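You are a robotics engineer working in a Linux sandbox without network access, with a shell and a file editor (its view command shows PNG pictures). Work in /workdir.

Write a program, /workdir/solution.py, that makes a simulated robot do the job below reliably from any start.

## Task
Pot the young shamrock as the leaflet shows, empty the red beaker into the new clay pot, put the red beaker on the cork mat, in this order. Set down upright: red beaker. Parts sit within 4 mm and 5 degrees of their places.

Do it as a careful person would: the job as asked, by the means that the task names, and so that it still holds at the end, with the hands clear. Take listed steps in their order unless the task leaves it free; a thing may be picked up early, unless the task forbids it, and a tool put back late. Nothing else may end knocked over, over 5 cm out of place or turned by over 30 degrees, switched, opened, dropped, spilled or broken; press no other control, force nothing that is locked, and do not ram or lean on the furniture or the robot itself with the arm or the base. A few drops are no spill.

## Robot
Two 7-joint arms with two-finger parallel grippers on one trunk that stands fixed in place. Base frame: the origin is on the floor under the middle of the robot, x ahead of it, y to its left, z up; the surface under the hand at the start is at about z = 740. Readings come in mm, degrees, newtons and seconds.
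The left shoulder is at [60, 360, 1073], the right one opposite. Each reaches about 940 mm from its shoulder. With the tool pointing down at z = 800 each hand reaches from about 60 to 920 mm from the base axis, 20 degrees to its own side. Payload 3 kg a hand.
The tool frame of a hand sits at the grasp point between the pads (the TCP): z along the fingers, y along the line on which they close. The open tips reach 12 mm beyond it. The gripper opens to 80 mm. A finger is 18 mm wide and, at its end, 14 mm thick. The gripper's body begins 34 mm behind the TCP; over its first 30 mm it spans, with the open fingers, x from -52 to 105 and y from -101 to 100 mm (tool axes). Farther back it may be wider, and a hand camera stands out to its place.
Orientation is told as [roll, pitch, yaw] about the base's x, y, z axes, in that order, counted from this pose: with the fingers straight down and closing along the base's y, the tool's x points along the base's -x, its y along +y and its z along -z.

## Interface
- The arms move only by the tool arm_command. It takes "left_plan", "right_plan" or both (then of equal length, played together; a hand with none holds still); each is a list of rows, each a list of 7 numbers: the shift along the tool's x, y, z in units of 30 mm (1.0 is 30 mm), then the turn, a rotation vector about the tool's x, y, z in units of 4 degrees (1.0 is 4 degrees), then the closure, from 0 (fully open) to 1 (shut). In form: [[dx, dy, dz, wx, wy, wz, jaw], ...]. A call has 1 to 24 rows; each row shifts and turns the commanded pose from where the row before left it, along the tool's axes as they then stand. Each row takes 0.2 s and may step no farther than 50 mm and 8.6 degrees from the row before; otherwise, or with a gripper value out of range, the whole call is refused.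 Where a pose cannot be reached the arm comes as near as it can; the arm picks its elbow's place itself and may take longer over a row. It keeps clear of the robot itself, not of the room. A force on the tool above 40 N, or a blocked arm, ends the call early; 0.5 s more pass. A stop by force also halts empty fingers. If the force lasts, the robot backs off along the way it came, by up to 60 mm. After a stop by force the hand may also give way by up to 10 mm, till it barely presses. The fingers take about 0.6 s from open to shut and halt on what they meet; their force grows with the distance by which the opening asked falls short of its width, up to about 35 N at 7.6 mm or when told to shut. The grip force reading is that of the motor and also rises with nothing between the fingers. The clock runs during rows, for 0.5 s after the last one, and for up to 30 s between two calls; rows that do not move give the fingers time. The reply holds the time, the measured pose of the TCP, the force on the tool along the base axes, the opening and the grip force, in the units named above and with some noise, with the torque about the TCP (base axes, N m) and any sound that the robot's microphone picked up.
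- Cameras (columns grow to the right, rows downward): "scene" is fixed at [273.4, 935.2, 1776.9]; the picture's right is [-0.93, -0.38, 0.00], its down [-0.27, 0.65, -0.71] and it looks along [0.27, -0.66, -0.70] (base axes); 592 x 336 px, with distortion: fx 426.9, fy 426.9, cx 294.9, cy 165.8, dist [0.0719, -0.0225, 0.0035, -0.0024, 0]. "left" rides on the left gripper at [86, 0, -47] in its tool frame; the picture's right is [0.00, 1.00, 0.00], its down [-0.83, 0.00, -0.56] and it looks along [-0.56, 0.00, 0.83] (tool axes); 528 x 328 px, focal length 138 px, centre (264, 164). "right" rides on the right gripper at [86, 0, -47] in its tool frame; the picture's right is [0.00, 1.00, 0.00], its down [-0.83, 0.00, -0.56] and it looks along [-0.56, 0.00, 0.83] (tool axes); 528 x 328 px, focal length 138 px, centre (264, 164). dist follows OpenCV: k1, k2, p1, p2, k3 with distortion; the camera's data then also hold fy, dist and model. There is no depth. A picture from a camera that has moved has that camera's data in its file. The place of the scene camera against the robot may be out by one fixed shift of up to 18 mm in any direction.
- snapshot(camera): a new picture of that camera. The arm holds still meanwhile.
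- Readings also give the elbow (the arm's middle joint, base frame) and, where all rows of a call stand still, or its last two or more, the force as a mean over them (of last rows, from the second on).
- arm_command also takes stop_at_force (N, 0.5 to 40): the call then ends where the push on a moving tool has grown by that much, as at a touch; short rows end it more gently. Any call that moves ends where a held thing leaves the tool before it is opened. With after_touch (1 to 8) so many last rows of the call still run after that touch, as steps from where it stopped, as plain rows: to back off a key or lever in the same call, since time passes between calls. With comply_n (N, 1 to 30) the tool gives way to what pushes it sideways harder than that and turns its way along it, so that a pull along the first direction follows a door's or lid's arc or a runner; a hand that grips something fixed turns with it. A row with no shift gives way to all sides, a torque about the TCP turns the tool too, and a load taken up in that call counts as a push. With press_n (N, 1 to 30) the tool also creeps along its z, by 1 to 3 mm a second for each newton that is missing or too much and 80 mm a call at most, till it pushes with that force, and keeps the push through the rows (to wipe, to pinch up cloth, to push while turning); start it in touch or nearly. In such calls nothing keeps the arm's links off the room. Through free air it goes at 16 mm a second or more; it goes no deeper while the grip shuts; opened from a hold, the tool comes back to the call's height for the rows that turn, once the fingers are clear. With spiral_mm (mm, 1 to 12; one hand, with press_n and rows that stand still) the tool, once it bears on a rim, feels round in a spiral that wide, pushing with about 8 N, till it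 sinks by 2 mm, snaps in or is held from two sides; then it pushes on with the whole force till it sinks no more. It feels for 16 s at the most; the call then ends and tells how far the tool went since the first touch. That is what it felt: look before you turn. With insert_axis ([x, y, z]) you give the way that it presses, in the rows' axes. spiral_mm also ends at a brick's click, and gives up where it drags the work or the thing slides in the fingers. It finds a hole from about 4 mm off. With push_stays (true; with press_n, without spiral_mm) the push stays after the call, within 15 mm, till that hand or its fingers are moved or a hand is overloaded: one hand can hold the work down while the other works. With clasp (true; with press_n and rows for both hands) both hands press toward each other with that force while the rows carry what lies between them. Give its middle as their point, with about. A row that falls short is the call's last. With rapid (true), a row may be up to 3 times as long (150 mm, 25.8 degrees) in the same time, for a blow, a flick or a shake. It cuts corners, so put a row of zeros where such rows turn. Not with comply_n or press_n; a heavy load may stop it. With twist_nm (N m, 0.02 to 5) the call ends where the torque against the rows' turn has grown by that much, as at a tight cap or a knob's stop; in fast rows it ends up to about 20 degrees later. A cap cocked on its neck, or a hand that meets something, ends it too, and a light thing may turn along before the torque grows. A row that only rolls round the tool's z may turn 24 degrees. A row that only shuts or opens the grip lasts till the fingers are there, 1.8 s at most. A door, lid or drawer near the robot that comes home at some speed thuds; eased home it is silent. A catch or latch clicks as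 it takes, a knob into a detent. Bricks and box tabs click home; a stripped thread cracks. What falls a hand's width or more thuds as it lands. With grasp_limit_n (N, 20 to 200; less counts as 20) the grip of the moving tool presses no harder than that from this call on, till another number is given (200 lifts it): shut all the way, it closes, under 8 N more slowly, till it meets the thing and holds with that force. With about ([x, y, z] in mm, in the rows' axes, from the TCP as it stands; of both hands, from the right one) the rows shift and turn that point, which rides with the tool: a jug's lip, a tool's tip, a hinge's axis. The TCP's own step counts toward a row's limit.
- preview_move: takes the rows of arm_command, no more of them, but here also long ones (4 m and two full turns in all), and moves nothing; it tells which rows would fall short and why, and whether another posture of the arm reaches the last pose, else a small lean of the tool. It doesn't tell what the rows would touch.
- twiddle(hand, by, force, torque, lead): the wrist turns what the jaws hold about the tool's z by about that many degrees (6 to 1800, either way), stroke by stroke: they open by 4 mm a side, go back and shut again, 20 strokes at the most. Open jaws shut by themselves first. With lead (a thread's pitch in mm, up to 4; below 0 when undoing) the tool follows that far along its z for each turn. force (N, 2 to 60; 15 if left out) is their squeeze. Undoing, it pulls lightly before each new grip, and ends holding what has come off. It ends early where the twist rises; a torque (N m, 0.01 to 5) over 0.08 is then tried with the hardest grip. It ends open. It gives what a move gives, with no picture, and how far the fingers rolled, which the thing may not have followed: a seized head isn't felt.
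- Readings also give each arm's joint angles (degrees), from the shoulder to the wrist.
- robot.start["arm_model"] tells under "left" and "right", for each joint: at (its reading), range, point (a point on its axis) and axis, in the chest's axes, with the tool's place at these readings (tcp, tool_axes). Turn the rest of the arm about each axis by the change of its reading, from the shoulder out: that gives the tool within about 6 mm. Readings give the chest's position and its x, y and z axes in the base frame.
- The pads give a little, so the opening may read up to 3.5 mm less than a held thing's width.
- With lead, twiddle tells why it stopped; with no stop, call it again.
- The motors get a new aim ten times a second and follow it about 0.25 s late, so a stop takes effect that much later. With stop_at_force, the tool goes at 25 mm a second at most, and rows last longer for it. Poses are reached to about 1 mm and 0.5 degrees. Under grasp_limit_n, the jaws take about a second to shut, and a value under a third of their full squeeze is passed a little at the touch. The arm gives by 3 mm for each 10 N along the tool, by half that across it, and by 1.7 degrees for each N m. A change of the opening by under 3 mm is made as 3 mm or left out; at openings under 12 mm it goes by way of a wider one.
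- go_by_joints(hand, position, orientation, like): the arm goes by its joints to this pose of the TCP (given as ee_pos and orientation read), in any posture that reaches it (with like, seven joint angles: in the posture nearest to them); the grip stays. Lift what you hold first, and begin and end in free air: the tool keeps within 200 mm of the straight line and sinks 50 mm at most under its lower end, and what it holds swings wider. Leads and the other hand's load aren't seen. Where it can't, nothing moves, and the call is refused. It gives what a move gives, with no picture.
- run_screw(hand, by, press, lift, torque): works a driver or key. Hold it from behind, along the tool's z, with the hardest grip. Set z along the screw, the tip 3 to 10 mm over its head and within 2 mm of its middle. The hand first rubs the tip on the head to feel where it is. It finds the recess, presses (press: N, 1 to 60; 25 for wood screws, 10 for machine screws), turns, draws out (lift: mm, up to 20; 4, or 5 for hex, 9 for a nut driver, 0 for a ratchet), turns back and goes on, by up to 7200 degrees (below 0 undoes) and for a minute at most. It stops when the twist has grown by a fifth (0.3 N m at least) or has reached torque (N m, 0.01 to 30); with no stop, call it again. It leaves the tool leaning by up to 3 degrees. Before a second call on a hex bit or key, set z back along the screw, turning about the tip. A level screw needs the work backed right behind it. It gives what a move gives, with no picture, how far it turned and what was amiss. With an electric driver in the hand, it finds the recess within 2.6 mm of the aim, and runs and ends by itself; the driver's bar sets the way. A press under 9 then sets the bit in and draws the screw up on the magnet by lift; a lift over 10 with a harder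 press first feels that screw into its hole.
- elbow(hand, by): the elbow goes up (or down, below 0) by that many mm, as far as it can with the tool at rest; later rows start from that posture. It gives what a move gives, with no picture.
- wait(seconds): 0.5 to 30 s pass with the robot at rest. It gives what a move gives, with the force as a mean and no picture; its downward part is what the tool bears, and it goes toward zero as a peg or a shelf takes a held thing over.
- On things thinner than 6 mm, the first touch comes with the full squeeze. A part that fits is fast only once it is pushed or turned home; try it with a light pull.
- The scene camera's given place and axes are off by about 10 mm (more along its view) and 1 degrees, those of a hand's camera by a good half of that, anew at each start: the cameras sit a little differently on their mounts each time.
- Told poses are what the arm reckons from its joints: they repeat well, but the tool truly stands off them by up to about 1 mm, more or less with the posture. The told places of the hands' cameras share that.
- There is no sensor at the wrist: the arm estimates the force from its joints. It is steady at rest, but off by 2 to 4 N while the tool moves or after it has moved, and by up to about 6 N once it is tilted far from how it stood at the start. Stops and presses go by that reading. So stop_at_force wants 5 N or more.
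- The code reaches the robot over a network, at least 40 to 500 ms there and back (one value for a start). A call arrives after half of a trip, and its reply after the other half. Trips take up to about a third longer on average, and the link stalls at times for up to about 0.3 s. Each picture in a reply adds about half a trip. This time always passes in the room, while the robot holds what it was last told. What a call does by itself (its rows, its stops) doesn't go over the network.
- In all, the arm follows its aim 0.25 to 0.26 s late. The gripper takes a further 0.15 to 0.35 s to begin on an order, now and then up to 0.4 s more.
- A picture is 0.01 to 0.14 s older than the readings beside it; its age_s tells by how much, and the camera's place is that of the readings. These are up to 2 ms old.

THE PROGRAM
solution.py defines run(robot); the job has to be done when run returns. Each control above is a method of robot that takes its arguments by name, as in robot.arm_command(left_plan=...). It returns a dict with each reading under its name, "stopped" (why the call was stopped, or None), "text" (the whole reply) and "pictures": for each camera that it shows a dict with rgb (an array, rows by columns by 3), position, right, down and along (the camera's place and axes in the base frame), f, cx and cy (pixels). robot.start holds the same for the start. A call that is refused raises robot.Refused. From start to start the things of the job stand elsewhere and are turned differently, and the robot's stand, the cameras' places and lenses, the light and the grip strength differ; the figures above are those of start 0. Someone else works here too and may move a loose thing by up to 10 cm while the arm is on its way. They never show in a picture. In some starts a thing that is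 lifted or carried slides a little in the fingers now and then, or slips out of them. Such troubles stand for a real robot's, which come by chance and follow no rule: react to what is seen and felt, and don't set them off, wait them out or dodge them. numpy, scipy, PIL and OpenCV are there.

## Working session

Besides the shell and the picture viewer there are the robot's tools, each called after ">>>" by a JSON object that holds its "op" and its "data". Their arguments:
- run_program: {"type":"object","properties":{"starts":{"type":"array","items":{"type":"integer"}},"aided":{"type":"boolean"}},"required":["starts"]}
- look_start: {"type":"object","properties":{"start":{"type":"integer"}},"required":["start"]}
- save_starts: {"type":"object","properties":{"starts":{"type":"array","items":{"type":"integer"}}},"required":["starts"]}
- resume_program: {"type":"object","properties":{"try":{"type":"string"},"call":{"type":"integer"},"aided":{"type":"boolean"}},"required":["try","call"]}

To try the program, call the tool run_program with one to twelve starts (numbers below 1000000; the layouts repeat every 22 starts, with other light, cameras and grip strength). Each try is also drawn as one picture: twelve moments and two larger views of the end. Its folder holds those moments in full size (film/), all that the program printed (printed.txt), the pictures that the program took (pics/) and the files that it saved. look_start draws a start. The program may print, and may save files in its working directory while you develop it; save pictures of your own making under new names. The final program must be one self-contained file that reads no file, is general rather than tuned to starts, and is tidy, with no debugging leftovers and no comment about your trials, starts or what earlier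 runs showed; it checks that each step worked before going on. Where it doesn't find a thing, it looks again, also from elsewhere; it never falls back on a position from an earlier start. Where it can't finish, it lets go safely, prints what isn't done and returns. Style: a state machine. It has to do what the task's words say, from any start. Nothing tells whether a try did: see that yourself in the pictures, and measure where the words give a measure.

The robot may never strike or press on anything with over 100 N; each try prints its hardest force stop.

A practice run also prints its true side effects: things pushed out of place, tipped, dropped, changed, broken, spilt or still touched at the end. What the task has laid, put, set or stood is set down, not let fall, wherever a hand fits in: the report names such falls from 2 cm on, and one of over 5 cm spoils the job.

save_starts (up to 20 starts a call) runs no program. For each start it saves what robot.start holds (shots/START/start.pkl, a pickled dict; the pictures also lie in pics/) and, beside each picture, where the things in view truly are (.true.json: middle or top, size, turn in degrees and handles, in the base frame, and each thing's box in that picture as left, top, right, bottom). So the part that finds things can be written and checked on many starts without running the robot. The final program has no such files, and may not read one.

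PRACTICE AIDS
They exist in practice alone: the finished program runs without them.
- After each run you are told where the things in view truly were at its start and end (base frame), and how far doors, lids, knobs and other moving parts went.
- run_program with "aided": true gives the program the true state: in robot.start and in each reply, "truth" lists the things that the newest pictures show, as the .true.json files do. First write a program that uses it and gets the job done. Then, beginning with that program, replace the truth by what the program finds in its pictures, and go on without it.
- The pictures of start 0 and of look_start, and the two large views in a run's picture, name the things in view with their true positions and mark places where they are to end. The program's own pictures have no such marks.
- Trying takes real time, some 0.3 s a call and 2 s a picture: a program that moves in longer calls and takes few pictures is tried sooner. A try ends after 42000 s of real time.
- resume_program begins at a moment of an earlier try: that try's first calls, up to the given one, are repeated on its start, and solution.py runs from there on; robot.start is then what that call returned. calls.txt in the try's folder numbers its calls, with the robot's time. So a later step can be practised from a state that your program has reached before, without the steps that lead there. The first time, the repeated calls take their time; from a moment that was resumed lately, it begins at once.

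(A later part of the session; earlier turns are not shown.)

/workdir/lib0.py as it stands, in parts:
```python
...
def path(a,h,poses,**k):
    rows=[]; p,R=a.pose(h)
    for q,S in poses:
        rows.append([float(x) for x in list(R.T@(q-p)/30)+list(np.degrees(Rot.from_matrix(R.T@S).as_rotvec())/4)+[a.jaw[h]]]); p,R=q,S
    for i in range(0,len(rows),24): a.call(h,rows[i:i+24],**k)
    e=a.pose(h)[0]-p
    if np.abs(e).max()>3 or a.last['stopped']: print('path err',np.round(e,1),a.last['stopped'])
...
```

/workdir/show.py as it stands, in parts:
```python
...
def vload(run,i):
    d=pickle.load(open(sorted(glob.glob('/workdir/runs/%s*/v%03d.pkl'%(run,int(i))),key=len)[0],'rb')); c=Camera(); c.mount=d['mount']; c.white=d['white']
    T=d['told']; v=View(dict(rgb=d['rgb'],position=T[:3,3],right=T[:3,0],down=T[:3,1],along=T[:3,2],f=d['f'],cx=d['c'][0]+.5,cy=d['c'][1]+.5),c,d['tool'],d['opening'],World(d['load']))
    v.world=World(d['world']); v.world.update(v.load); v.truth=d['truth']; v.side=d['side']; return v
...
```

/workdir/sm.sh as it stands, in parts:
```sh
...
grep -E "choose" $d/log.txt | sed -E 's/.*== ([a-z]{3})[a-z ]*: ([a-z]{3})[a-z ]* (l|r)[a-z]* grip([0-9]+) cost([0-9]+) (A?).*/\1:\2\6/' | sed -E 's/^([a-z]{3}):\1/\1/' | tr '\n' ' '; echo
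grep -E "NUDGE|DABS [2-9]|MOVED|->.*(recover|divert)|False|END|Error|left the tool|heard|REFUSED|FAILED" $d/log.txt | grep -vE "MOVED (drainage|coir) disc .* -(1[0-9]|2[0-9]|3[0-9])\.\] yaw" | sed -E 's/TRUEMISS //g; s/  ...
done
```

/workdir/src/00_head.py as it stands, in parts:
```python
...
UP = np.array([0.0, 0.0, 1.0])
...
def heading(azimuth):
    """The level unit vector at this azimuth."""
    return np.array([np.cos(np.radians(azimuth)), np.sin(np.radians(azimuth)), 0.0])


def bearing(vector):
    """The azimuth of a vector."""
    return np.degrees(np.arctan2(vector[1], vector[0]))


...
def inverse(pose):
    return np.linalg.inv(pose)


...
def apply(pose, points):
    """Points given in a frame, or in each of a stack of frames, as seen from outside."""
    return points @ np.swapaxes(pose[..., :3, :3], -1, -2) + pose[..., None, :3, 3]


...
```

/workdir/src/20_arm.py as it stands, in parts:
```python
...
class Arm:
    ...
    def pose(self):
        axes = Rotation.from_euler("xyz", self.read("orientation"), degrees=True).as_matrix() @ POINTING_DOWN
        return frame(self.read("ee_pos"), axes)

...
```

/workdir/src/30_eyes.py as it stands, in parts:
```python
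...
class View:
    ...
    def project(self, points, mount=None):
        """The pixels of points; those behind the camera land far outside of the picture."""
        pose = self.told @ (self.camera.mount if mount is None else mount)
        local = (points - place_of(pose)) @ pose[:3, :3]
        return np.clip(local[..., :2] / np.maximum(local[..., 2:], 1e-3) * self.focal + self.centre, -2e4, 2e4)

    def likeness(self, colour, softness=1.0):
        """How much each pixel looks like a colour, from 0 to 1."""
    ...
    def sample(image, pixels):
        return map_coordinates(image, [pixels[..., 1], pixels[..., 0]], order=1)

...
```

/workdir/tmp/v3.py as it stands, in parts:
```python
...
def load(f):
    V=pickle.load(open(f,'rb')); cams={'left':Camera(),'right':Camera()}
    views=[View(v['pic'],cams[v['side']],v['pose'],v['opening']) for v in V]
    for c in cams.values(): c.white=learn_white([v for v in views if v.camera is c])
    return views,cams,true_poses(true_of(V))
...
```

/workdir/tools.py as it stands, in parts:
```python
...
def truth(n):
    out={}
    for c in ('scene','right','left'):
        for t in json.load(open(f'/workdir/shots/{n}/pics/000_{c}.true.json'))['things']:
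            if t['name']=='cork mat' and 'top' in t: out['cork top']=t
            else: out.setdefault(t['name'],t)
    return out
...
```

```bash
cd /workdir; sed -n '/choose == soil/,$p' runs/113_start327/log.txt | grep -vE "confirm|weigh_up .*priore\(-?[01]\.[0-9],-?[01]\.[0-9],-?[01]\.[0-9][ )]" | sed 's/TRUEMISS//g; s/ tilt0//g' | cut -c1-165
```

```text
540.4 #297 choose == soil: beaker left grip0 cost7  (8s cpu)
585.5 #322 grasp open 53.2 -> carry intool [-0.1 -0.5  1. ] 
600.9 #325 POUR (350, 60, 65) az 94 plant-rel 351 e(0.4,-0.2,-0.8) e(-1.4,-0.3,0.6 t0/3)  (-0.6,1.0) z784
616.0 #330 weigh_up v98 True o52.8 priore(-2.3,-0.5,2.2 t115/115) s0.07/11 e(-21.3,12.8,12.9 t115/115) 
621.9 #332 weigh_up v99 True o52.8 priore(-0.2,1.5,3.3 t117/119) s0.94/11 e(0.9,7.7,6.5 t117/119) 
635.8 #336 weigh_up v100 True o52.8 priore(-1.5,-0.5,-9.8 t0/4) s1.00/11 e(-1.5,-0.5,-1.4 t0/4) 
635.8 #336 POURED  (-0.6,1.0) z784  (0.5,-1.0) z771  (0.4,1.0) z752
648.1 #339 POUR (350, 60, 65) az 94 plant-rel 351 e(0.4,-0.2,-0.8) e(-1.3,-0.5,-1.5 t0/4)  (-0.6,1.0) z784
683.0 #350 weigh_up v105 True o52.8 priore(-1.2,-0.9,-11.3 t0/4) s1.00/11 e(-1.3,-1.0,-2.4 t0/4) 
683.0 #350 POURED  (-0.6,-0.0) z784  (0.5,-1.0) z771  (0.4,1.0) z752
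694.5 #353 POUR (350, 60, 65) az 94 plant-rel 351 e(0.4,-0.2,-0.8) e(-1.5,-0.5,-1.5 t0/4)  (-0.6,-0.0) z784
703.8 #356 weigh_up v107 True o52.8 priore(-6.2,2.1,2.5 t100/101) s0.88/11 e(-3.7,0.3,1.9 t100/101) 
709.7 #358 weigh_up v108 True o52.8 priore(-2.4,0.2,2.4 t115/116) s0.66/11 e(-2.4,0.2,2.4 t115/116) 
715.6 #359    MOVED shamrock [767.0, 46.0, 807.0] [ 0. -4.  0.] yaw -3.0 tilt 0 arm_command tcp [-107.   56.  100.] -> [  4. 119. 105.]
715.6 #360 weigh_up v109 True o52.8 priore(-0.1,2.4,3.1 t117/119) s0.56/11 e(1.8,13.2,8.8 t117/119) 
729.5 #364 weigh_up v110 True o52.8 priore(-1.6,-0.5,-15.2 t1/4) s1.00/11 e(-1.5,-0.5,-2.0 t1/4) 
729.5 #364 POURED  (0.6,-4.0) z784  (0.5,-1.0) z771  (0.4,1.0) z752
741.7 #367 POUR (350, 60, 65) az 94 plant-rel 355 e(0.4,-0.2,-0.8) e(-1.7,-0.6,-1.9 t0/4)  (0.6,-4.0) z784
750.6 #370 weigh_up v112 True o52.4 priore(-3.0,-0.2,1.5 t100/101) s0.84/11 e(-3.0,-0.2,1.5 t100/101) 
756.5 #372 weigh_up v113 True o52.4 priore(-2.5,-0.7,1.8 t115/115) s0.52/11 e(-2.5,-0.7,1.8 t115/115) 
762.4 #374 weigh_up v114 True o52.4 priore(-1.0,1.7,2.1 t117/119) s0.94/11 e(0.9,12.0,7.5 t117/119) 
776.3 #378 weigh_up v115 True o52.4 priore(-2.6,-0.6,-14.4 t0/4) s1.00/11 e(-2.6,-0.6,-2.7 t0/4) 
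776.3 #378 POURED  (0.6,-4.0) z784  (0.5,-1.0) z771  (0.4,1.0) z752
782.6 #380 weigh_up v116 True o52.4 priore(-1.6,-0.9,-2.9 t0/4) s1.00/11 e(-1.6,-0.9,-2.9 t0/4) 
788.8 #381 POUR (350, 60, 65) az 94 plant-rel 355 e(0.4,-0.2,-0.8) e(-2.2,-1.2,-2.2 t0/4)  (0.6,-4.0) z784
797.9 #384 weigh_up v117 True o52.4 priore(-2.9,0.1,1.6 t100/101) s0.84/11 e(-2.9,0.1,1.6 t100/101) 
803.8 #386 weigh_up v118 True o52.4 priore(-2.3,-0.2,2.5 t115/116) s0.70/11 e(-2.3,-0.2,2.5 t115/116) 
809.7 #388 weigh_up v119 True o52.4 priore(-1.2,1.7,2.3 t117/119) s0.89/11 e(0.6,12.0,7.8 t117/119) 
823.7 #392 weigh_up v120 True o52.4 priore(-2.3,-1.2,-17.2 t0/4) s1.00/11 e(-2.3,-1.2,-2.8 t0/4) 
823.7 #392 POURED  (0.6,-4.0) z784  (0.5,-1.0) z771  (0.4,1.0) z752
829.8 #394 weigh_up v121 True o52.4 priore(-2.0,-1.4,-2.8 t0/4) s1.00/11 e(-2.0,-1.4,-2.8 t0/4) 
835.9 #395 POUR (350, 60, 65) az 94 plant-rel 355 e(0.4,-0.2,-0.8) e(-1.9,-0.9,-3.0 t0/4)  (0.6,-4.0) z784
844.8 #398 weigh_up v122 True o52.4 priore(-3.1,-0.0,2.1 t100/101) s0.90/11 e(-3.1,-0.0,2.1 t100/101) 
850.6 #400 weigh_up v123 True o52.4 priore(-2.3,-1.0,2.6 t115/116) s0.71/11 e(-2.3,-1.0,2.6 t115/116) 
856.5 #402 weigh_up v124 True o52.4 priore(-1.7,1.4,3.0 t117/119) s0.93/11 e(0.3,12.7,8.9 t117/119) 
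870.5 #406 weigh_up v125 True o52.4 priore(-2.3,-0.9,-20.3 t0/4) s1.00/11 e(-2.3,-1.0,-3.9 t0/4) 
870.5 #406 POURED  (0.6,-4.0) z784  (0.5,-1.0) z771  (0.4,1.0) z752
870.5 #406 carry -> divert 
873.7 #408 weigh_up v126 True o52.4 priore(-2.1,-1.5,-3.6 t0/4) s1.00/11 e(-2.1,-1.5,-3.6 t0/4) 
879.0 #411    MOVED beaker [562.0, 182.0, 812.0] [-9.  3. -2.] yaw 4.0 tilt 0 arm_command tcp [ -3.  -4. -23.] -> [ -3.  -4. -23.]
880.4 #412    MOVED beaker [553.0, 185.0, 810.0] [ 4. -5.  0.] yaw -1.0 tilt 0 arm_command tcp [  6.  -7. -21.] -> [  6.  -7. -21.]
883.7 #414 REL beak g0 o52.4 t4 2.8 -0.0 2.1 > -2.1 -2.1 0.1
883.7 #414 set_down -> check goal z740  (-314.6,517.2) z740 
892.4 #419 examine v127 beaker True s0.91/95 e(0.7,0.1,-0.1) 
892.4 #419 choose == soil: beaker left grip0 cost6  (7s cpu)
924.1 #439 grasp open 53.2 -> carry intool [ 0.1 -0.3  0.8] 
937.7 #442 POUR (350, 60, 65) az 94 plant-rel 355 e(0.4,-0.2,-0.8) e(0.3,0.2,-0.4 t0/2)  (0.6,-4.0) z784
958.5 #449 weigh_up v140 True o52.8 priore(0.5,2.3,2.1 t117/119) s0.91/11 e(1.4,7.4,4.8 t117/119) 
972.7 #453 weigh_up v141 True o52.8 priore(-0.4,-0.3,-8.4 t0/4) s1.00/11 e(-0.4,-0.3,-1.5 t0/4) 
972.7 #453 POURED  (0.6,-4.0) z784  (0.5,-1.0) z771  (0.4,1.0) z752
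984.7 #456 POUR (350, 60, 65) az 94 plant-rel 355 e(0.4,-0.2,-0.8) e(-0.7,-0.4,-2.0 t0/4)  (0.6,-4.0) z784
1019.6 #467 weigh_up v146 True o52.8 priore(-0.2,-0.7,-12.7 t0/4) s1.00/11 e(-0.2,-0.7,-1.8 t0/4) 
1019.6 #467 POURED  (0.6,-4.0) z784  (0.5,-1.0) z771  (0.4,1.0) z752
1031.9 #470 POUR (350, 60, 65) az 94 plant-rel 355 e(0.4,-0.2,-0.8) e(-1.0,0.0,-2.2 t0/4)  (0.6,-4.0) z784
1040.7 #473 weigh_up v148 True o52.4 priore(-3.8,1.5,1.3 t99/100) s0.85/11 e(-3.8,1.5,1.3 t99/100) 
1046.6 #475 weigh_up v149 True o52.4 priore(-3.9,1.6,2.0 t115/116) s0.58/11 e(-3.9,1.6,2.0 t115/116) 
1052.5 #477 weigh_up v150 True o52.4 priore(0.5,2.9,2.6 t117/119) s0.89/11 e(1.8,10.4,6.5 t117/119) 
1066.5 #481 weigh_up v151 True o52.4 priore(-0.9,-0.8,-13.5 t0/4) s0.99/11 e(-0.9,-0.8,-2.6 t0/4) 
1066.5 #481 POURED  (0.6,-4.0) z784  (0.5,-1.0) z771  (0.4,1.0) z752
1072.6 #483 weigh_up v152 True o52.4 priore(-1.1,-0.8,-2.6 t0/4) s1.00/11 e(-1.1,-0.8,-2.6 t0/4) 
1078.8 #484 POUR (350, 60, 65) az 94 plant-rel 355 e(0.4,-0.2,-0.8) e(-1.1,-0.8,-2.7 t0/4)  (0.6,-4.0) z784
1093.9 #489 weigh_up v154 True o52.4 priore(-2.3,-0.3,1.3 t115/116) s0.72/11 e(-2.3,-0.3,1.3 t115/116) 
1099.8 #491 weigh_up v155 True o52.4 priore(0.0,5.2,3.8 t118/119) s0.82/11 e(1.4,13.2,8.0 t118/119) 
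1113.7 #495 weigh_up v156 True o52.1 priore(-1.0,-1.1,-21.8 t0/4) s1.00/11 e(-1.1,-1.1,-3.7 t0/4) 
1113.7 #495 POURED  (0.6,-4.0) z784  (0.5,-1.0) z771  (0.4,1.0) z752
1113.7 #495 carry -> divert 
1117.0 #497 weigh_up v157 True o52.1 priore(-1.9,-2.0,-4.4 t0/4) s1.00/11 e(-1.9,-2.0,-4.4 t0/4) 
1122.3 #500    MOVED beaker [562.0, 182.0, 819.0] [-6. 12. -8.] yaw 20.0 tilt 1 arm_command tcp [ -4.  -4. -26.] -> [ -4.  -4. -26.]
1123.5 #501    MOVED beaker [556.0, 194.0, 811.0] [ 6. -8. -1.] yaw 1.0 tilt 0 arm_command tcp [  2. -16. -18.] -> [  2. -16. -18.]
1127.0 #503 REL beak g0 o52.1 t4 2.8 0.0 5.1 > 5.7 -2.8 -3.9
1127.0 #503 set_down -> check goal z744  (-310.7,524.0) z740 
1135.7 #508 examine v158 beaker True s0.97/95 e(1.0,0.6,-0.1) 
1135.7 #508 choose == soil: beaker left grip0 cost6  (7s cpu)
1167.5 #528 grasp open 52.8 -> carry intool [ 0.9  0.2 -0.4] 
1181.1 #531 POUR (350, 60, 65) az 94 plant-rel 355 e(0.4,-0.2,-0.8) e(0.8,-1.0,0.1 t0/1)  (0.6,-4.0) z784
1216.1 #542 weigh_up v172 True o52.4 priore(0.4,-0.8,-8.6 t0/1) s1.00/11 e(0.4,-0.8,0.1 t0/1) 
1216.1 #542 POURED  (0.6,-4.0) z784  (0.5,-1.0) z771  (0.4,1.0) z752
1227.8 #545 POUR (350, 60, 65) az 94 plant-rel 355 e(0.4,-0.2,-0.8) e(0.2,-0.8,-0.0)  (0.6,-4.0) z784
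1262.6 #556 weigh_up v177 True o52.4 priore(0.4,-0.4,-8.3 t0/1) s1.00/11 e(0.4,-0.4,-0.6 t0/1) 
1262.6 #556 POURED  (0.6,-4.0) z784  (0.5,-1.0) z771  (0.4,1.0) z752
1274.5 #559 POUR (350, 60, 65) az 94 plant-rel 355 e(0.4,-0.2,-0.8) e(0.3,-0.6,-0.4)  (0.6,-4.0) z784
1309.7 #570 weigh_up v182 True o52.4 priore(0.1,-1.0,-5.6 t0/1) s1.00/11 e(0.1,-1.0,-0.2 t0/1) 
1309.7 #570 POURED  (0.6,-4.0) z784  (0.5,-1.0) z771  (0.4,1.0) z752
1321.6 #573 POUR (350, 60, 65) az 94 plant-rel 355 e(0.4,-0.2,-0.8) e(0.5,-1.1,-0.1)  (0.6,-4.0) z784
1356.4 #584 weigh_up v187 True o52.4 priore(0.2,0.1,-6.9 t0/1) s1.00/11 e(0.2,0.1,-0.5 t0/1) 
1356.4 #584 POURED  (0.6,-4.0) z784  (0.5,-1.0) z771  (0.4,1.0) z752
1368.5 #587 POUR (350, 60, 65) az 94 plant-rel 355 e(0.4,-0.2,-0.8) e(0.3,-0.7,0.1 t0/1)  (0.6,-4.0) z784
1403.2 #598 weigh_up v192 True o52.4 priore(0.3,-0.3,-4.9 t0/1) s1.00/11 e(0.4,-0.3,0.2 t0/1) 
1403.2 #598 POURED  (0.6,-4.0) z784  (0.5,-1.0) z771  (0.4,1.0) z752
1414.8 #601 POUR (350, 60, 65) az 94 plant-rel 355 e(0.4,-0.2,-0.8) e(0.2,-0.8,0.3 t0/1)  (0.6,-4.0) z784
1449.4 #612 weigh_up v197 True o52.4 priore(-0.1,-0.6,-10.0 t0/1) s1.00/11 e(-0.1,-0.5,-0.4 t0/1) 
1449.4 #612 POURED  (0.6,-4.0) z784  (0.5,-1.0) z771  (0.4,1.0) z752
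1461.2 #615 POUR (350, 60, 65) az 94 plant-rel 355 e(0.4,-0.2,-0.8) e(0.6,-1.0,-0.4 t0/1)  (0.6,-4.0) z784
1497.8 #626 weigh_up v202 True o52.4 priore(0.6,-1.1,-7.3 t0/1) s1.00/11 e(0.6,-1.0,-0.7 t0/1) 
1497.8 #626 POURED  (0.6,-4.0) z784  (0.5,-1.0) z771  (0.4,1.0) z752
1509.5 #629 POUR (350, 60, 65) az 94 plant-rel 355 e(0.4,-0.2,-0.8) e(0.4,-0.3,0.6 t0/1)  (0.6,-4.0) z784
1544.3 #640 weigh_up v207 True o52.4 priore(-0.1,-0.5,-10.1 t0/1) s0.99/11 e(-0.1,-0.5,-0.5 t0/1) 
1544.3 #640 POURED  (0.6,-4.0) z784  (0.5,-1.0) z771  (0.4,1.0) z752
1555.8 #643 POUR (350, 60, 65) az 94 plant-rel 355 e(0.4,-0.2,-0.8) e(0.6,-0.1,-0.4)  (0.6,-4.0) z784
1590.5 #654 weigh_up v212 True o52.4 priore(0.6,-0.7,-10.4 t0/1) s1.00/11 e(0.7,-0.7,-0.7 t0/1) 
1590.5 #654 POURED  (0.6,-4.0) z784  (0.5,-1.0) z771  (0.4,1.0) z752
1602.1 #657 POUR (350, 60, 65) az 94 plant-rel 355 e(0.4,-0.2,-0.8) e(0.3,-0.7,0.3 t0/1)  (0.6,-4.0) z784
1639.8 #669 weigh_up v217 True o52.4 priore(0.4,-0.4,-3.4 t0/1) s1.00/11 e(0.4,-0.4,-0.3 t0/1) 
1639.8 #669 POURED  (0.6,-4.0) z784  (0.5,-1.0) z771  (0.4,1.0) z752
1647.5 #672 POUR (200, -60, 48) az -58 plant-rel 203 e(0.4,-0.2,-0.8) e(0.5,-1.2,0.5 t0/1)  (0.6,-4.0) z784
1686.0 #685 weigh_up v224 True o52.4 priore(0.4,-3.2,1.8 t125/126) s1.00/11 e(0.5,-1.0,0.2 t125/126) 
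1713.7 #693 POURED  (0.5,-2.0) z784  (1.5,-1.9) z771  (0.4,1.0) z752
1713.7 #693 carry -> divert 
1728.8 #701 REL beak g0 o52.4 t1 0.7 -0.7 0.1 > 0.0 0.0 0.1
1728.8 #701 set_down -> check goal z740  (-311.6,517.7) z740 
1737.4 #706 examine v228 beaker True s0.93/95 e(0.3,-0.1,-0.1) 
1737.4 #706 choose == beaker: beaker right grip0 cost4  (0s cpu)
1768.3 #728 grasp open 53.2 -> carry intool [-0.3 -0.5 -0.8] 
1786.3 #737 REL beak g0 o53.2 t1 -0.6 -0.3 1.1 > -1.4 -0.9 1.1
1786.3 #737 set_down -> check goal z745  (0.6,2.1) z746 
1795.1 #742 examine v239 beaker True s0.90/90 e(0.9,-0.6,-1.1) 
1795.1 #742 SEEN beaker 1.2   (0.6,2.1) z746 yaw -2
1804.7 #745 travel FAILED 
1826.3 #755 END todo [] [] sauc (1.4,0.1) z746 pot (0.4,1.0) z752 drai (0.4,0.0) z759 coir (1.5,-1.9) z771 sham (0.5,-2.0) z784 labe (0.0,0.4) z747 beak (0.6,2.1) z7
```

```bash
cd /workdir; grep -E "SEEN|REL|examine|choose" runs/113_start324/log.txt | sed 's/TRUEMISS//g; s/ tilt0//g' | cut -c1-120 | head -70
```

```text
 50.5 #26 examine v11 shamrock True 0.98 e(0.4,-0.2,0.0 y-1) 
 50.5 #26 choose == saucer: saucer right grip1 cost6  (3s cpu)
 76.2 #42 REL sauc g1 o7.2 t0 -0.3 0.7 -0.1 > -0.3 0.7 -11.1
 79.9 #44 examine v17 saucer True s1.00/220 e(2.4,-0.8,-4.9 t0/4) 
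 79.9 #44 SEEN saucer 3.4 seen (-0.4,3.4)  (-0.9,2.0) z743 tilt4 yaw -96
 79.9 #44 choose == pot: pot left grip0 cost4  (0s cpu)
135.6 #81 REL pot g0 o6.0 t3 0.9 5.2 5.8 > 0.2 3.3 4.8
138.8 #83 examine v28 pot True s1.00/240 e(-0.7,-0.6,-4.8 t0/4) 
138.8 #83 SEEN pot 3.5 seen (2.3,2.3)  (2.0,3.3) z751 tilt4 yaw -96
138.8 #83 choose == pot: pot right grip1 cost2  (0s cpu)
157.1 #92 SEEN pot 3.0 seen (1.9,1.9)  (2.0,3.3) z751 tilt4 yaw -96
157.1 #92 choose == pot: pot right grip1 cost2  (0s cpu)
167.5 #99 SEEN pot 3.0 seen (2.1,1.7)  (2.0,3.3) z751 tilt4 yaw -96
167.5 #99 choose == pot: pot right grip1 cost2  (0s cpu)
229.6 #145 REL pot g1 o6.9 t1 -0.3 0.2 7.8 > 0.3 1.0 4.8
232.9 #147 examine v46 pot True s0.99/236 e(-0.4,-0.0,-4.8 t0/4) 
232.9 #147 SEEN pot 2.9 seen (0.0,-2.3)  (-0.6,-1.0) z751 tilt4 yaw -96
232.9 #147 choose == pot: pot right grip1 cost2  (0s cpu)
295.9 #193 REL pot g1 o5.7 t0 -1.2 -1.2 7.8 > 0.6 1.2 4.8
299.1 #195 examine v58 pot True s0.99/235 e(-0.8,-0.2,-4.8 t0/4) 
299.1 #195 SEEN pot 3.4 seen (-0.0,-2.9)  (-0.6,-1.0) z751 tilt4 yaw -97
299.1 #195 choose == pot: pot right grip1 cost2  (0s cpu)
363.1 #243 REL pot g1 o5.7 t1 -0.9 -0.4 7.8 > -0.6 0.6 4.8
366.0 #245 examine v71 pot True s0.98/237 e(-0.6,-0.7,-4.8 t0/4) 
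366.0 #245 SEEN pot 2.2 seen (0.1,-1.6)  (-0.7,0.0) z750 tilt4 yaw -96
366.0 #245 choose == drainage disc: drainage disc right grip10 cost12  (3s cpu)
384.2 #254 examine v75 drainage disc True s0.90/3600 e(0.8,-0.6,-0.5) 
384.2 #254 choose == drainage disc: drainage disc right grip10 cost12  (3s cpu)
411.4 #266 examine v79 drainage disc True s0.90/3600 e(0.9,-0.3,-0.5) 
411.4 #266 choose == drainage disc: drainage disc right grip10 cost12  (4s cpu)
472.6 #298 REL drai g10 o53.4 t9 2.3 -0.6 0.5 > -0.5 -1.1 -31.5
481.9 #303 examine v91 drainage disc True s0.87/3600 e(-0.0,0.3,-4.5 t0/4) 
481.9 #303 SEEN drainage disc 1.2 seen (-1.1,-1.4)  (-1.6,-1.1) z761 tilt4 yaw -96
481.9 #303 choose == coir disc: coir disc left grip1 cost7 ASIDE [580. 140. 740.] (10s cpu)
529.6 #328 REL coir g1 o53.7 t0 0.7 0.7 1.0 > 0.7 0.7 1.0
531.1 #330 examine v100 coir disc True s1.00/90 e(0.0,-0.5,-1.0) 
531.1 #330 choose == coir disc: coir disc right grip1 cost6  (4s cpu)
568.7 #349 REL coir g1 o53.1 t9 0.5 -0.7 3.0 > 2.6 -1.4 -11.0
579.5 #354 examine v106 coir disc True s1.00/90 e(0.4,0.1,-5.0 t0/4) 
579.5 #354 SEEN coir disc 1.8 seen (1.4,-2.1)  (1.5,-1.8) z772 tilt4 yaw -96
579.5 #354 choose == shamrock: shamrock left grip1 cost5  (0s cpu)
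677.2 #416 REL sham g1 o36.3 t4 -1.5 0.2 5.0 > -0.6 -0.0 4.0
682.5 #418 examine v123 shamrock True 0.96 e(-3.5,-0.2,-4.0 y1 t0/4) 
682.5 #418 SEEN shamrock 3.8 seen (1.2,-5.0)  (0.4,-0.9) z786 tilt4 yaw -96
682.5 #418 choose == shamrock: shamrock right grip0 cost2  (0s cpu)
712.6 #441 REL sham g0 o33.6 t4 2.1 1.5 4.0 > 1.1 -0.2 4.0
718.1 #443 examine v131 shamrock True 0.89 e(-3.4,0.4,-4.0 y1 t0/4) 
718.1 #443 SEEN shamrock 5.4 seen (-0.2,-6.6)  (-0.5,-2.0) z786 tilt4 yaw -96
718.1 #443 choose == shamrock: shamrock right grip0 cost2  (0s cpu)
744.0 #462 REL sham g0 o33.3 t3 1.1 0.1 4.0 > -0.5 -2.5 4.0
749.7 #464 examine v138 shamrock True 0.91 e(-3.3,0.5,-4.0 y0 t0/4) 
749.7 #464 SEEN shamrock 5.4 seen (2.6,-6.2)  (2.5,-1.7) z786 tilt4 yaw -96
749.7 #464 choose == shamrock: shamrock right grip0 cost2  (0s cpu)
780.0 #483 REL sham g0 o36.0 t4 3.2 -0.3 2.0 > 2.7 -1.1 0.0
785.5 #485 examine v145 shamrock True 0.98 e(0.6,-0.4,0.0 y1) 
785.5 #485 SEEN shamrock 3.0 seen (0.3,-4.4)  (-0.3,-4.0) z784 yaw -96
785.5 #485 choose == shamrock: shamrock right grip0 cost2  (0s cpu)
810.6 #504 REL sham g0 o36.9 t1 0.2 0.4 1.0 > 0.2 0.4 0.0
816.1 #506 examine v152 shamrock True 0.97 e(-0.0,0.1,0.0 y0) 
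816.1 #506 SEEN shamrock 0.7 seen (0.2,-0.6)  (-0.7,0.0) z784 yaw -96
816.1 #506 choose == label: label right grip4 cost8  (0s cpu)
855.1 #530 REL labe g4 o55.2 t2 -0.9 0.8 0.3 > 0.1 0.6 0.3
861.9 #535 examine v158 label True s1.00/55 e(1.0,-0.3,-0.3 y0) 
861.9 #535 SEEN label 0.6 seen (-0.5,0.3)  (-1.8,-0.2) z747 yaw -96
861.9 #535 choose == soil: beaker right grip0 cost13  (5s cpu)
1076.4 #616 REL beak g0 o53.7 t0 0.1 0.2 1.1 > 0.1 0.2 1.1
1084.3 #621 examine v187 beaker True s0.86/88 e(1.3,-0.4,-1.1) 
1084.3 #621 SEEN beaker 0.9   (-0.4,1.4) z746 yaw -96
```

```bash
cd /workdir; python3 - <<'E'
import pickle,cv2,numpy as np
im=[]
for v in (97,98,99,109,114,155):
    d=pickle.load(open('/workdir/runs/113_start327/v%03d.pkl'%v,'rb')); a=d['rgb'][...,::-1].copy(); cv2.putText(a,'%d'%v,(5,320),0,0.6,(0,255,255),2); im.append(a)
cv2.imwrite('/workdir/tmp/b.png',np.vstack([np.hstack(im[i:i+3]) for i in (0,3)]))
E
for f in runs/0[6-9]*/log.txt runs/1*/log.txt; do grep -m1 -A40 "choose == saucer: saucer" $f | grep -m1 "examine .* saucer True" | sed -E "s#.*True#$(echo $f | cut -d/ -f2)#"; done | awk '{printf "%s; ", $0} END {print ""}' | sed -E 's/[0-9]+_start//g; s/\/[0-9]+ e/ /g' | fold -w 200; grep -hE "set_down.*z74[0-5] tilt[1-9]" runs/*/log.txt | head
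```

```text
14 s1.00 (1.4,-1.1,-0.9) ; 15 s0.92 (1.2,-1.8,-0.9) ; 16 s1.00 (-0.3,-0.5,0.1) ; 17 s1.00 (0.4,0.4,0.1) ; 18 s1.00 (0.7,0.5,0.1) ; 19 s1.00 (0.6,-0.1,-0.9) ; 20 s1.00 (-0.4,-0.9,-0.9) ; 21 s1.00 (1.4,
-0.4,0.1) ; 0 s1.00 (-0.6,-0.5,0.1) ; 1 s1.00 (0.9,-0.2,-0.9) ; 2 s1.00 (0.9,0.1,-0.9) ; 3 s1.00 (1.3,-0.5,-0.9) ; 4 s1.00 (0.0,-1.0,-0.9) ; 5 s1.00 (-0.2,-0.7,-0.9) ; 10 s1.00 (0.2,-1.3,0.1) ; 11 s1.
00 (-0.2,0.9,-0.9) ; 6 s1.00 (0.7,-0.8,-0.9) ; 7 s1.00 (0.6,0.9,-0.9) ; 8 s1.00 (-0.5,0.1,-0.9) ; 9 s1.00 (1.0,0.7,0.1) ; 10 s1.00 (1.1,-0.9,-0.9) ; 12 s1.00 (-0.2,-0.1,-0.9) ; 13 s1.00 (0.5,0.1,-0.9)
 ; 14 s1.00 (0.1,-0.7,-0.9) ; 15 s1.00 (0.5,-1.4,0.1) ; 8 s1.00 (-0.6,-0.2,-0.9) ; 220 s1.00 (0.0,-0.5,-0.9) ; 221 s1.00 (0.9,-0.2,-0.9) ; 223 s1.00 (0.7,0.9,-0.9) ; 236 s1.00 (-0.0,0.1,0.1) ; 239 s1.
00 (2.0,-0.1,-0.9) ; 241 s1.00 (-1.2,0.4,-0.9) ; 0 s1.00 (-0.1,-0.0,-0.9) ; 2 s1.00 (0.7,-0.7,0.1) ; 6 s1.00 (0.3,-0.0,-0.9) ; 7 s1.00 (0.1,-0.4,-0.9) ; 308 s1.00 (-0.5,-0.2,-0.9) ; 309 s1.00 (0.3,-0.
3,-0.9) ; 310 s1.00 (0.0,-0.8,-0.9) ; 311 s1.00 (1.3,1.5,-0.9) ; 314 s1.00 (0.1,-0.3,-0.9) ; 315 s1.00 (0.5,-0.3,-0.9) ; 312 s1.00 (-1.1,-0.5,-0.9) ; 313 s1.00 (-0.1,-0.5,-0.9) ; 316 s1.00 (0.2,-0.5,0
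.1) ; 317 s1.00 (0.0,-0.3,-0.9) ; 318 s1.00 (-0.1,-0.9,-0.9) ; 319 s1.00 (-0.7,-0.4,-0.9) ; 320 s1.00 (-0.2,-0.3,-0.9) ; 321 s1.00 (1.2,0.4,-0.9) ; 313 s1.00 (0.2,0.7,-0.9) ; 317 s1.00 (-0.2,-0.5,-0.9
) ; 322 s1.00 (0.8,0.7,0.1) ; 323 s1.00 (0.3,1.5,-0.9) ; 324 s1.00 (2.4,-0.8,-4.9 t0/4) ; 325 s1.00 (-0.2,0.7,-0.9) ; 326 s1.00 (0.9,0.7,-0.9) ; 327 s1.00 (0.7,0.2,0.1) ; 328 s1.00 (0.3,-0.1,-0.9) ; 3
29 s1.00 (1.4,-0.9,-0.9) ; 
 76.2 #42 set_down -> check goal z762 TRUEMISS (-0.9,2.0) z743 tilt4 
```

View /workdir/tmp/b.png

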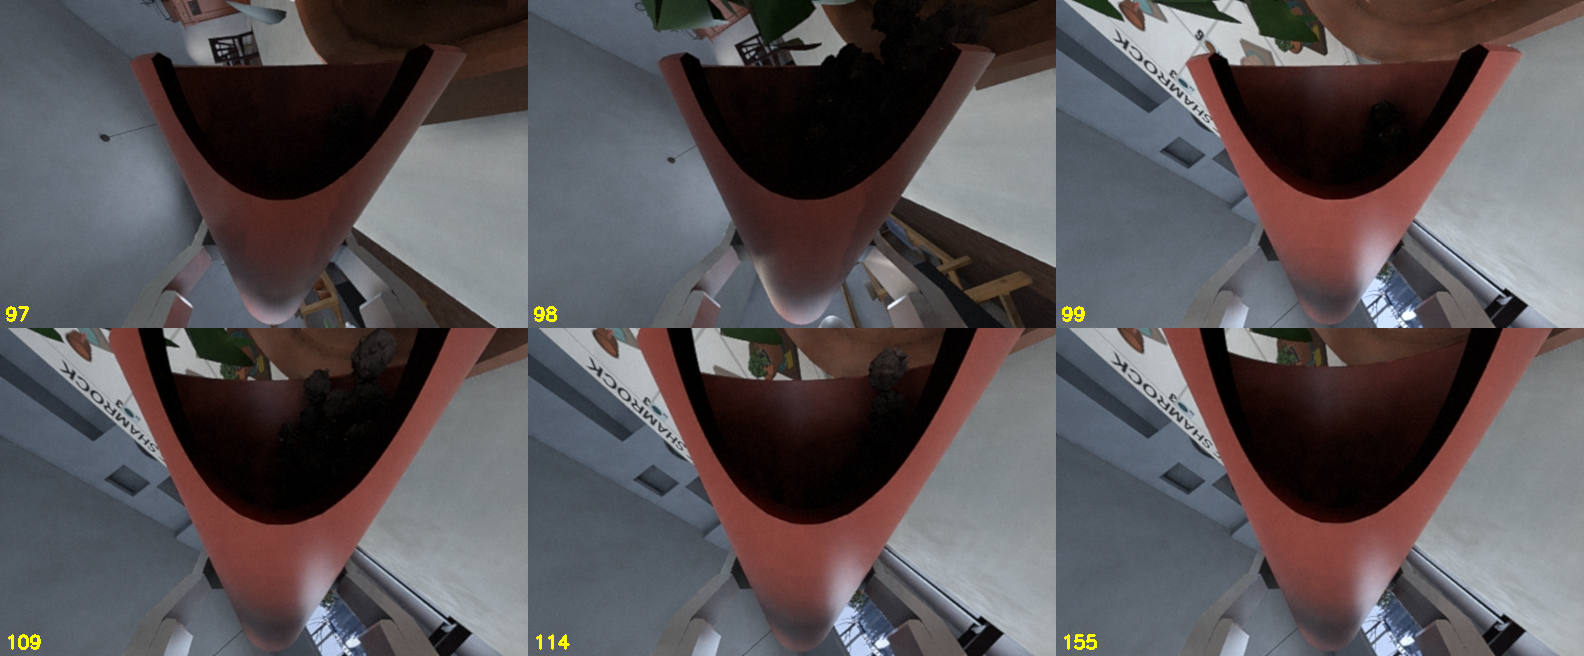

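```bash
cd /workdir; cat > /tmp/br2.py <<'E'
import re,glob,sys,os
sys.path.insert(0,'/workdir')
from show import *
D=[]
for d in sorted(glob.glob('/workdir/runs/*/')):
    r=d.split('/')[-2]
    if int(r[:3])<68 or not os.path.exists(d+'log.txt'): continue
    for l in open(d+'log.txt'):
        m=re.match(r' *([\d.]+) #\d+ weigh_up v(\d+) True o5[2-4]',l)
        if m and os.path.exists(d+'v%03d.pkl'%int(m.group(2))):
            raw=pickle.load(open(d+'v%03d.pkl'%int(m.group(2)),'rb'))
            if 'beaker' not in raw['load'] or 'beaker' not in raw['truth']: continue
            v=vload(r,m.group(2)); pose=v.load['beaker']
            true=apply(inverse(pose),np.array([v.truth['beaker']['centre']],float))[0,2]-70
            away = bearing(v.tool[:3, 2] @ pose[:3, :3]); heights = np.arange(115.0, 165.0, 0.25)
            wall = np.array([28.5 * heading(away + a) for a in range(-50, 51, 5)])[:, None] + heights[:, None] * UP
            red = v.sample(v.likeness("beaker"), v.project(apply(pose, wall)))
            D.append((r,int(m.group(2)),pose[2,2],true,red.astype(np.float16)))
pickle.dump(D,open('/workdir/tmp/brim.pkl','wb'))
E
python3 /tmp/br2.py; cat > /tmp/br3.py <<'E'
import pickle,numpy as np
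D=pickle.load(open('/workdir/tmp/brim.pkl','rb')); H=np.arange(115,165,.25)
tipped=np.array([d[2]<.5 for d in D]); T=np.array([d[3] for d in D]); print(len(D),tipped.sum())
for w in (4,6,8,10):
  for thr in (.5,.25):
    for q in (50,75,90):
        S=np.array([np.percentile(H[np.cumsum(d[4][10-w:11+w].astype(float)-thr,axis=1).argmax(axis=1)],q)-140.6 for d in D]); e=S-T
        print(w*5,thr,q,'upright med %.1f sd %.1f lo %d hi %d | tipped med %.1f lo %d hi %d'%(np.median(e[~tipped]),e[~tipped].std(),(e[~tipped]<-3).sum(),(e[~tipped]>3).sum(),np.median(e[tipped]),(e[tipped]<-3).sum(),(e[tipped]>3).sum()),[(D[k][0][-3:],D[k][1],round(e[k])) for k in np.flatnonzero(e>3)][:5])
E
python3 /tmp/br3.py
```

```text
589 185
20 0.5 50 upright med -0.3 sd 1.0 lo 10 hi 0 | tipped med -1.3 lo 38 hi 0 []
20 0.5 75 upright med -0.1 sd 1.1 lo 8 hi 2 | tipped med -0.9 lo 13 hi 0 [('327', 136, 10), ('328', 113, 3)]
20 0.5 90 upright med 0.0 sd 1.7 lo 6 hi 17 | tipped med -0.7 lo 9 hi 0 [('t17', 50, 6), ('325', 57, 4), ('327', 96, 3), ('327', 100, 8), ('327', 101, 8)]
20 0.25 50 upright med -0.2 sd 1.0 lo 7 hi 1 | tipped med -0.9 lo 22 hi 0 [('328', 113, 3)]
20 0.25 75 upright med 0.1 sd 2.0 lo 7 hi 26 | tipped med -0.7 lo 9 hi 0 [('327', 96, 9), ('327', 100, 9), ('327', 101, 8), ('327', 105, 7), ('327', 106, 9)]
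20 0.25 90 upright med 0.2 sd 2.6 lo 6 hi 47 | tipped med -0.6 lo 7 hi 1 [('t16', 83, 3), ('t17', 50, 13), ('t17', 51, 6), ('t19', 81, 14), ('317', 87, 4)]
30 0.5 50 upright med -0.4 sd 1.0 lo 9 hi 0 | tipped med -1.0 lo 21 hi 0 []
30 0.5 75 upright med -0.2 sd 1.0 lo 7 hi 0 | tipped med -0.9 lo 10 hi 0 []
30 0.5 90 upright med 0.0 sd 1.5 lo 5 hi 14 | tipped med -0.7 lo 5 hi 0 [('t17', 50, 4), ('t17', 51, 4), ('325', 58, 4), ('327', 100, 7), ('327', 101, 7)]
30 0.25 50 upright med -0.3 sd 1.0 lo 8 hi 0 | tipped med -0.9 lo 12 hi 0 []
30 0.25 75 upright med 0.0 sd 1.5 lo 5 hi 13 | tipped med -0.7 lo 7 hi 0 [('327', 96, 9), ('327', 100, 8), ('327', 101, 8), ('327', 105, 7), ('327', 106, 9)]
30 0.25 90 upright med 0.3 sd 2.4 lo 4 hi 46 | tipped med -0.6 lo 4 hi 1 [('t17', 50, 11), ('t17', 51, 12), ('t19', 81, 14), ('317', 87, 3), ('325', 58, 4)]
40 0.5 50 upright med -0.4 sd 0.9 lo 8 hi 0 | tipped med -1.0 lo 20 hi 0 []
40 0.5 75 upright med -0.2 sd 1.0 lo 6 hi 0 | tipped med -0.9 lo 6 hi 0 []
40 0.5 90 upright med 0.1 sd 1.2 lo 2 hi 9 | tipped med -0.6 lo 1 hi 0 [('327', 100, 4), ('327', 101, 4), ('327', 106, 4), ('327', 136, 10), ('327', 167, 5)]
40 0.25 50 upright med -0.2 sd 0.9 lo 7 hi 0 | tipped med -0.9 lo 11 hi 0 []
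40 0.25 75 upright med -0.0 sd 1.0 lo 4 hi 3 | tipped med -0.6 lo 2 hi 0 [('327', 136, 4), ('328', 112, 4), ('328', 113, 3)]
40 0.25 90 upright med 0.3 sd 2.2 lo 2 hi 43 | tipped med -0.5 lo 0 hi 0 [('t14', 67, 7), ('t17', 50, 6), ('t17', 51, 8), ('t19', 81, 14), ('310', 80, 4)]
50 0.5 50 upright med -0.4 sd 0.9 lo 7 hi 0 | tipped med -1.1 lo 21 hi 0 []
50 0.5 75 upright med -0.2 sd 0.9 lo 2 hi 0 | tipped med -0.9 lo 3 hi 0 []
50 0.5 90 upright med -0.0 sd 1.1 lo 1 hi 4 | tipped med -0.6 lo 0 hi 0 [('310', 80, 3), ('310', 81, 4), ('327', 136, 10), ('328', 113, 3)]
50 0.25 50 upright med -0.3 sd 0.9 lo 5 hi 0 | tipped med -0.9 lo 8 hi 0 []
50 0.25 75 upright med -0.1 sd 1.0 lo 2 hi 1 | tipped med -0.6 lo 0 hi 0 [('328', 112, 4)]
50 0.25 90 upright med 0.2 sd 2.2 lo 1 hi 32 | tipped med -0.5 lo 0 hi 0 [('t17', 51, 4), ('t19', 81, 14), ('310', 80, 12), ('310', 81, 12), ('310', 82, 11)]
```

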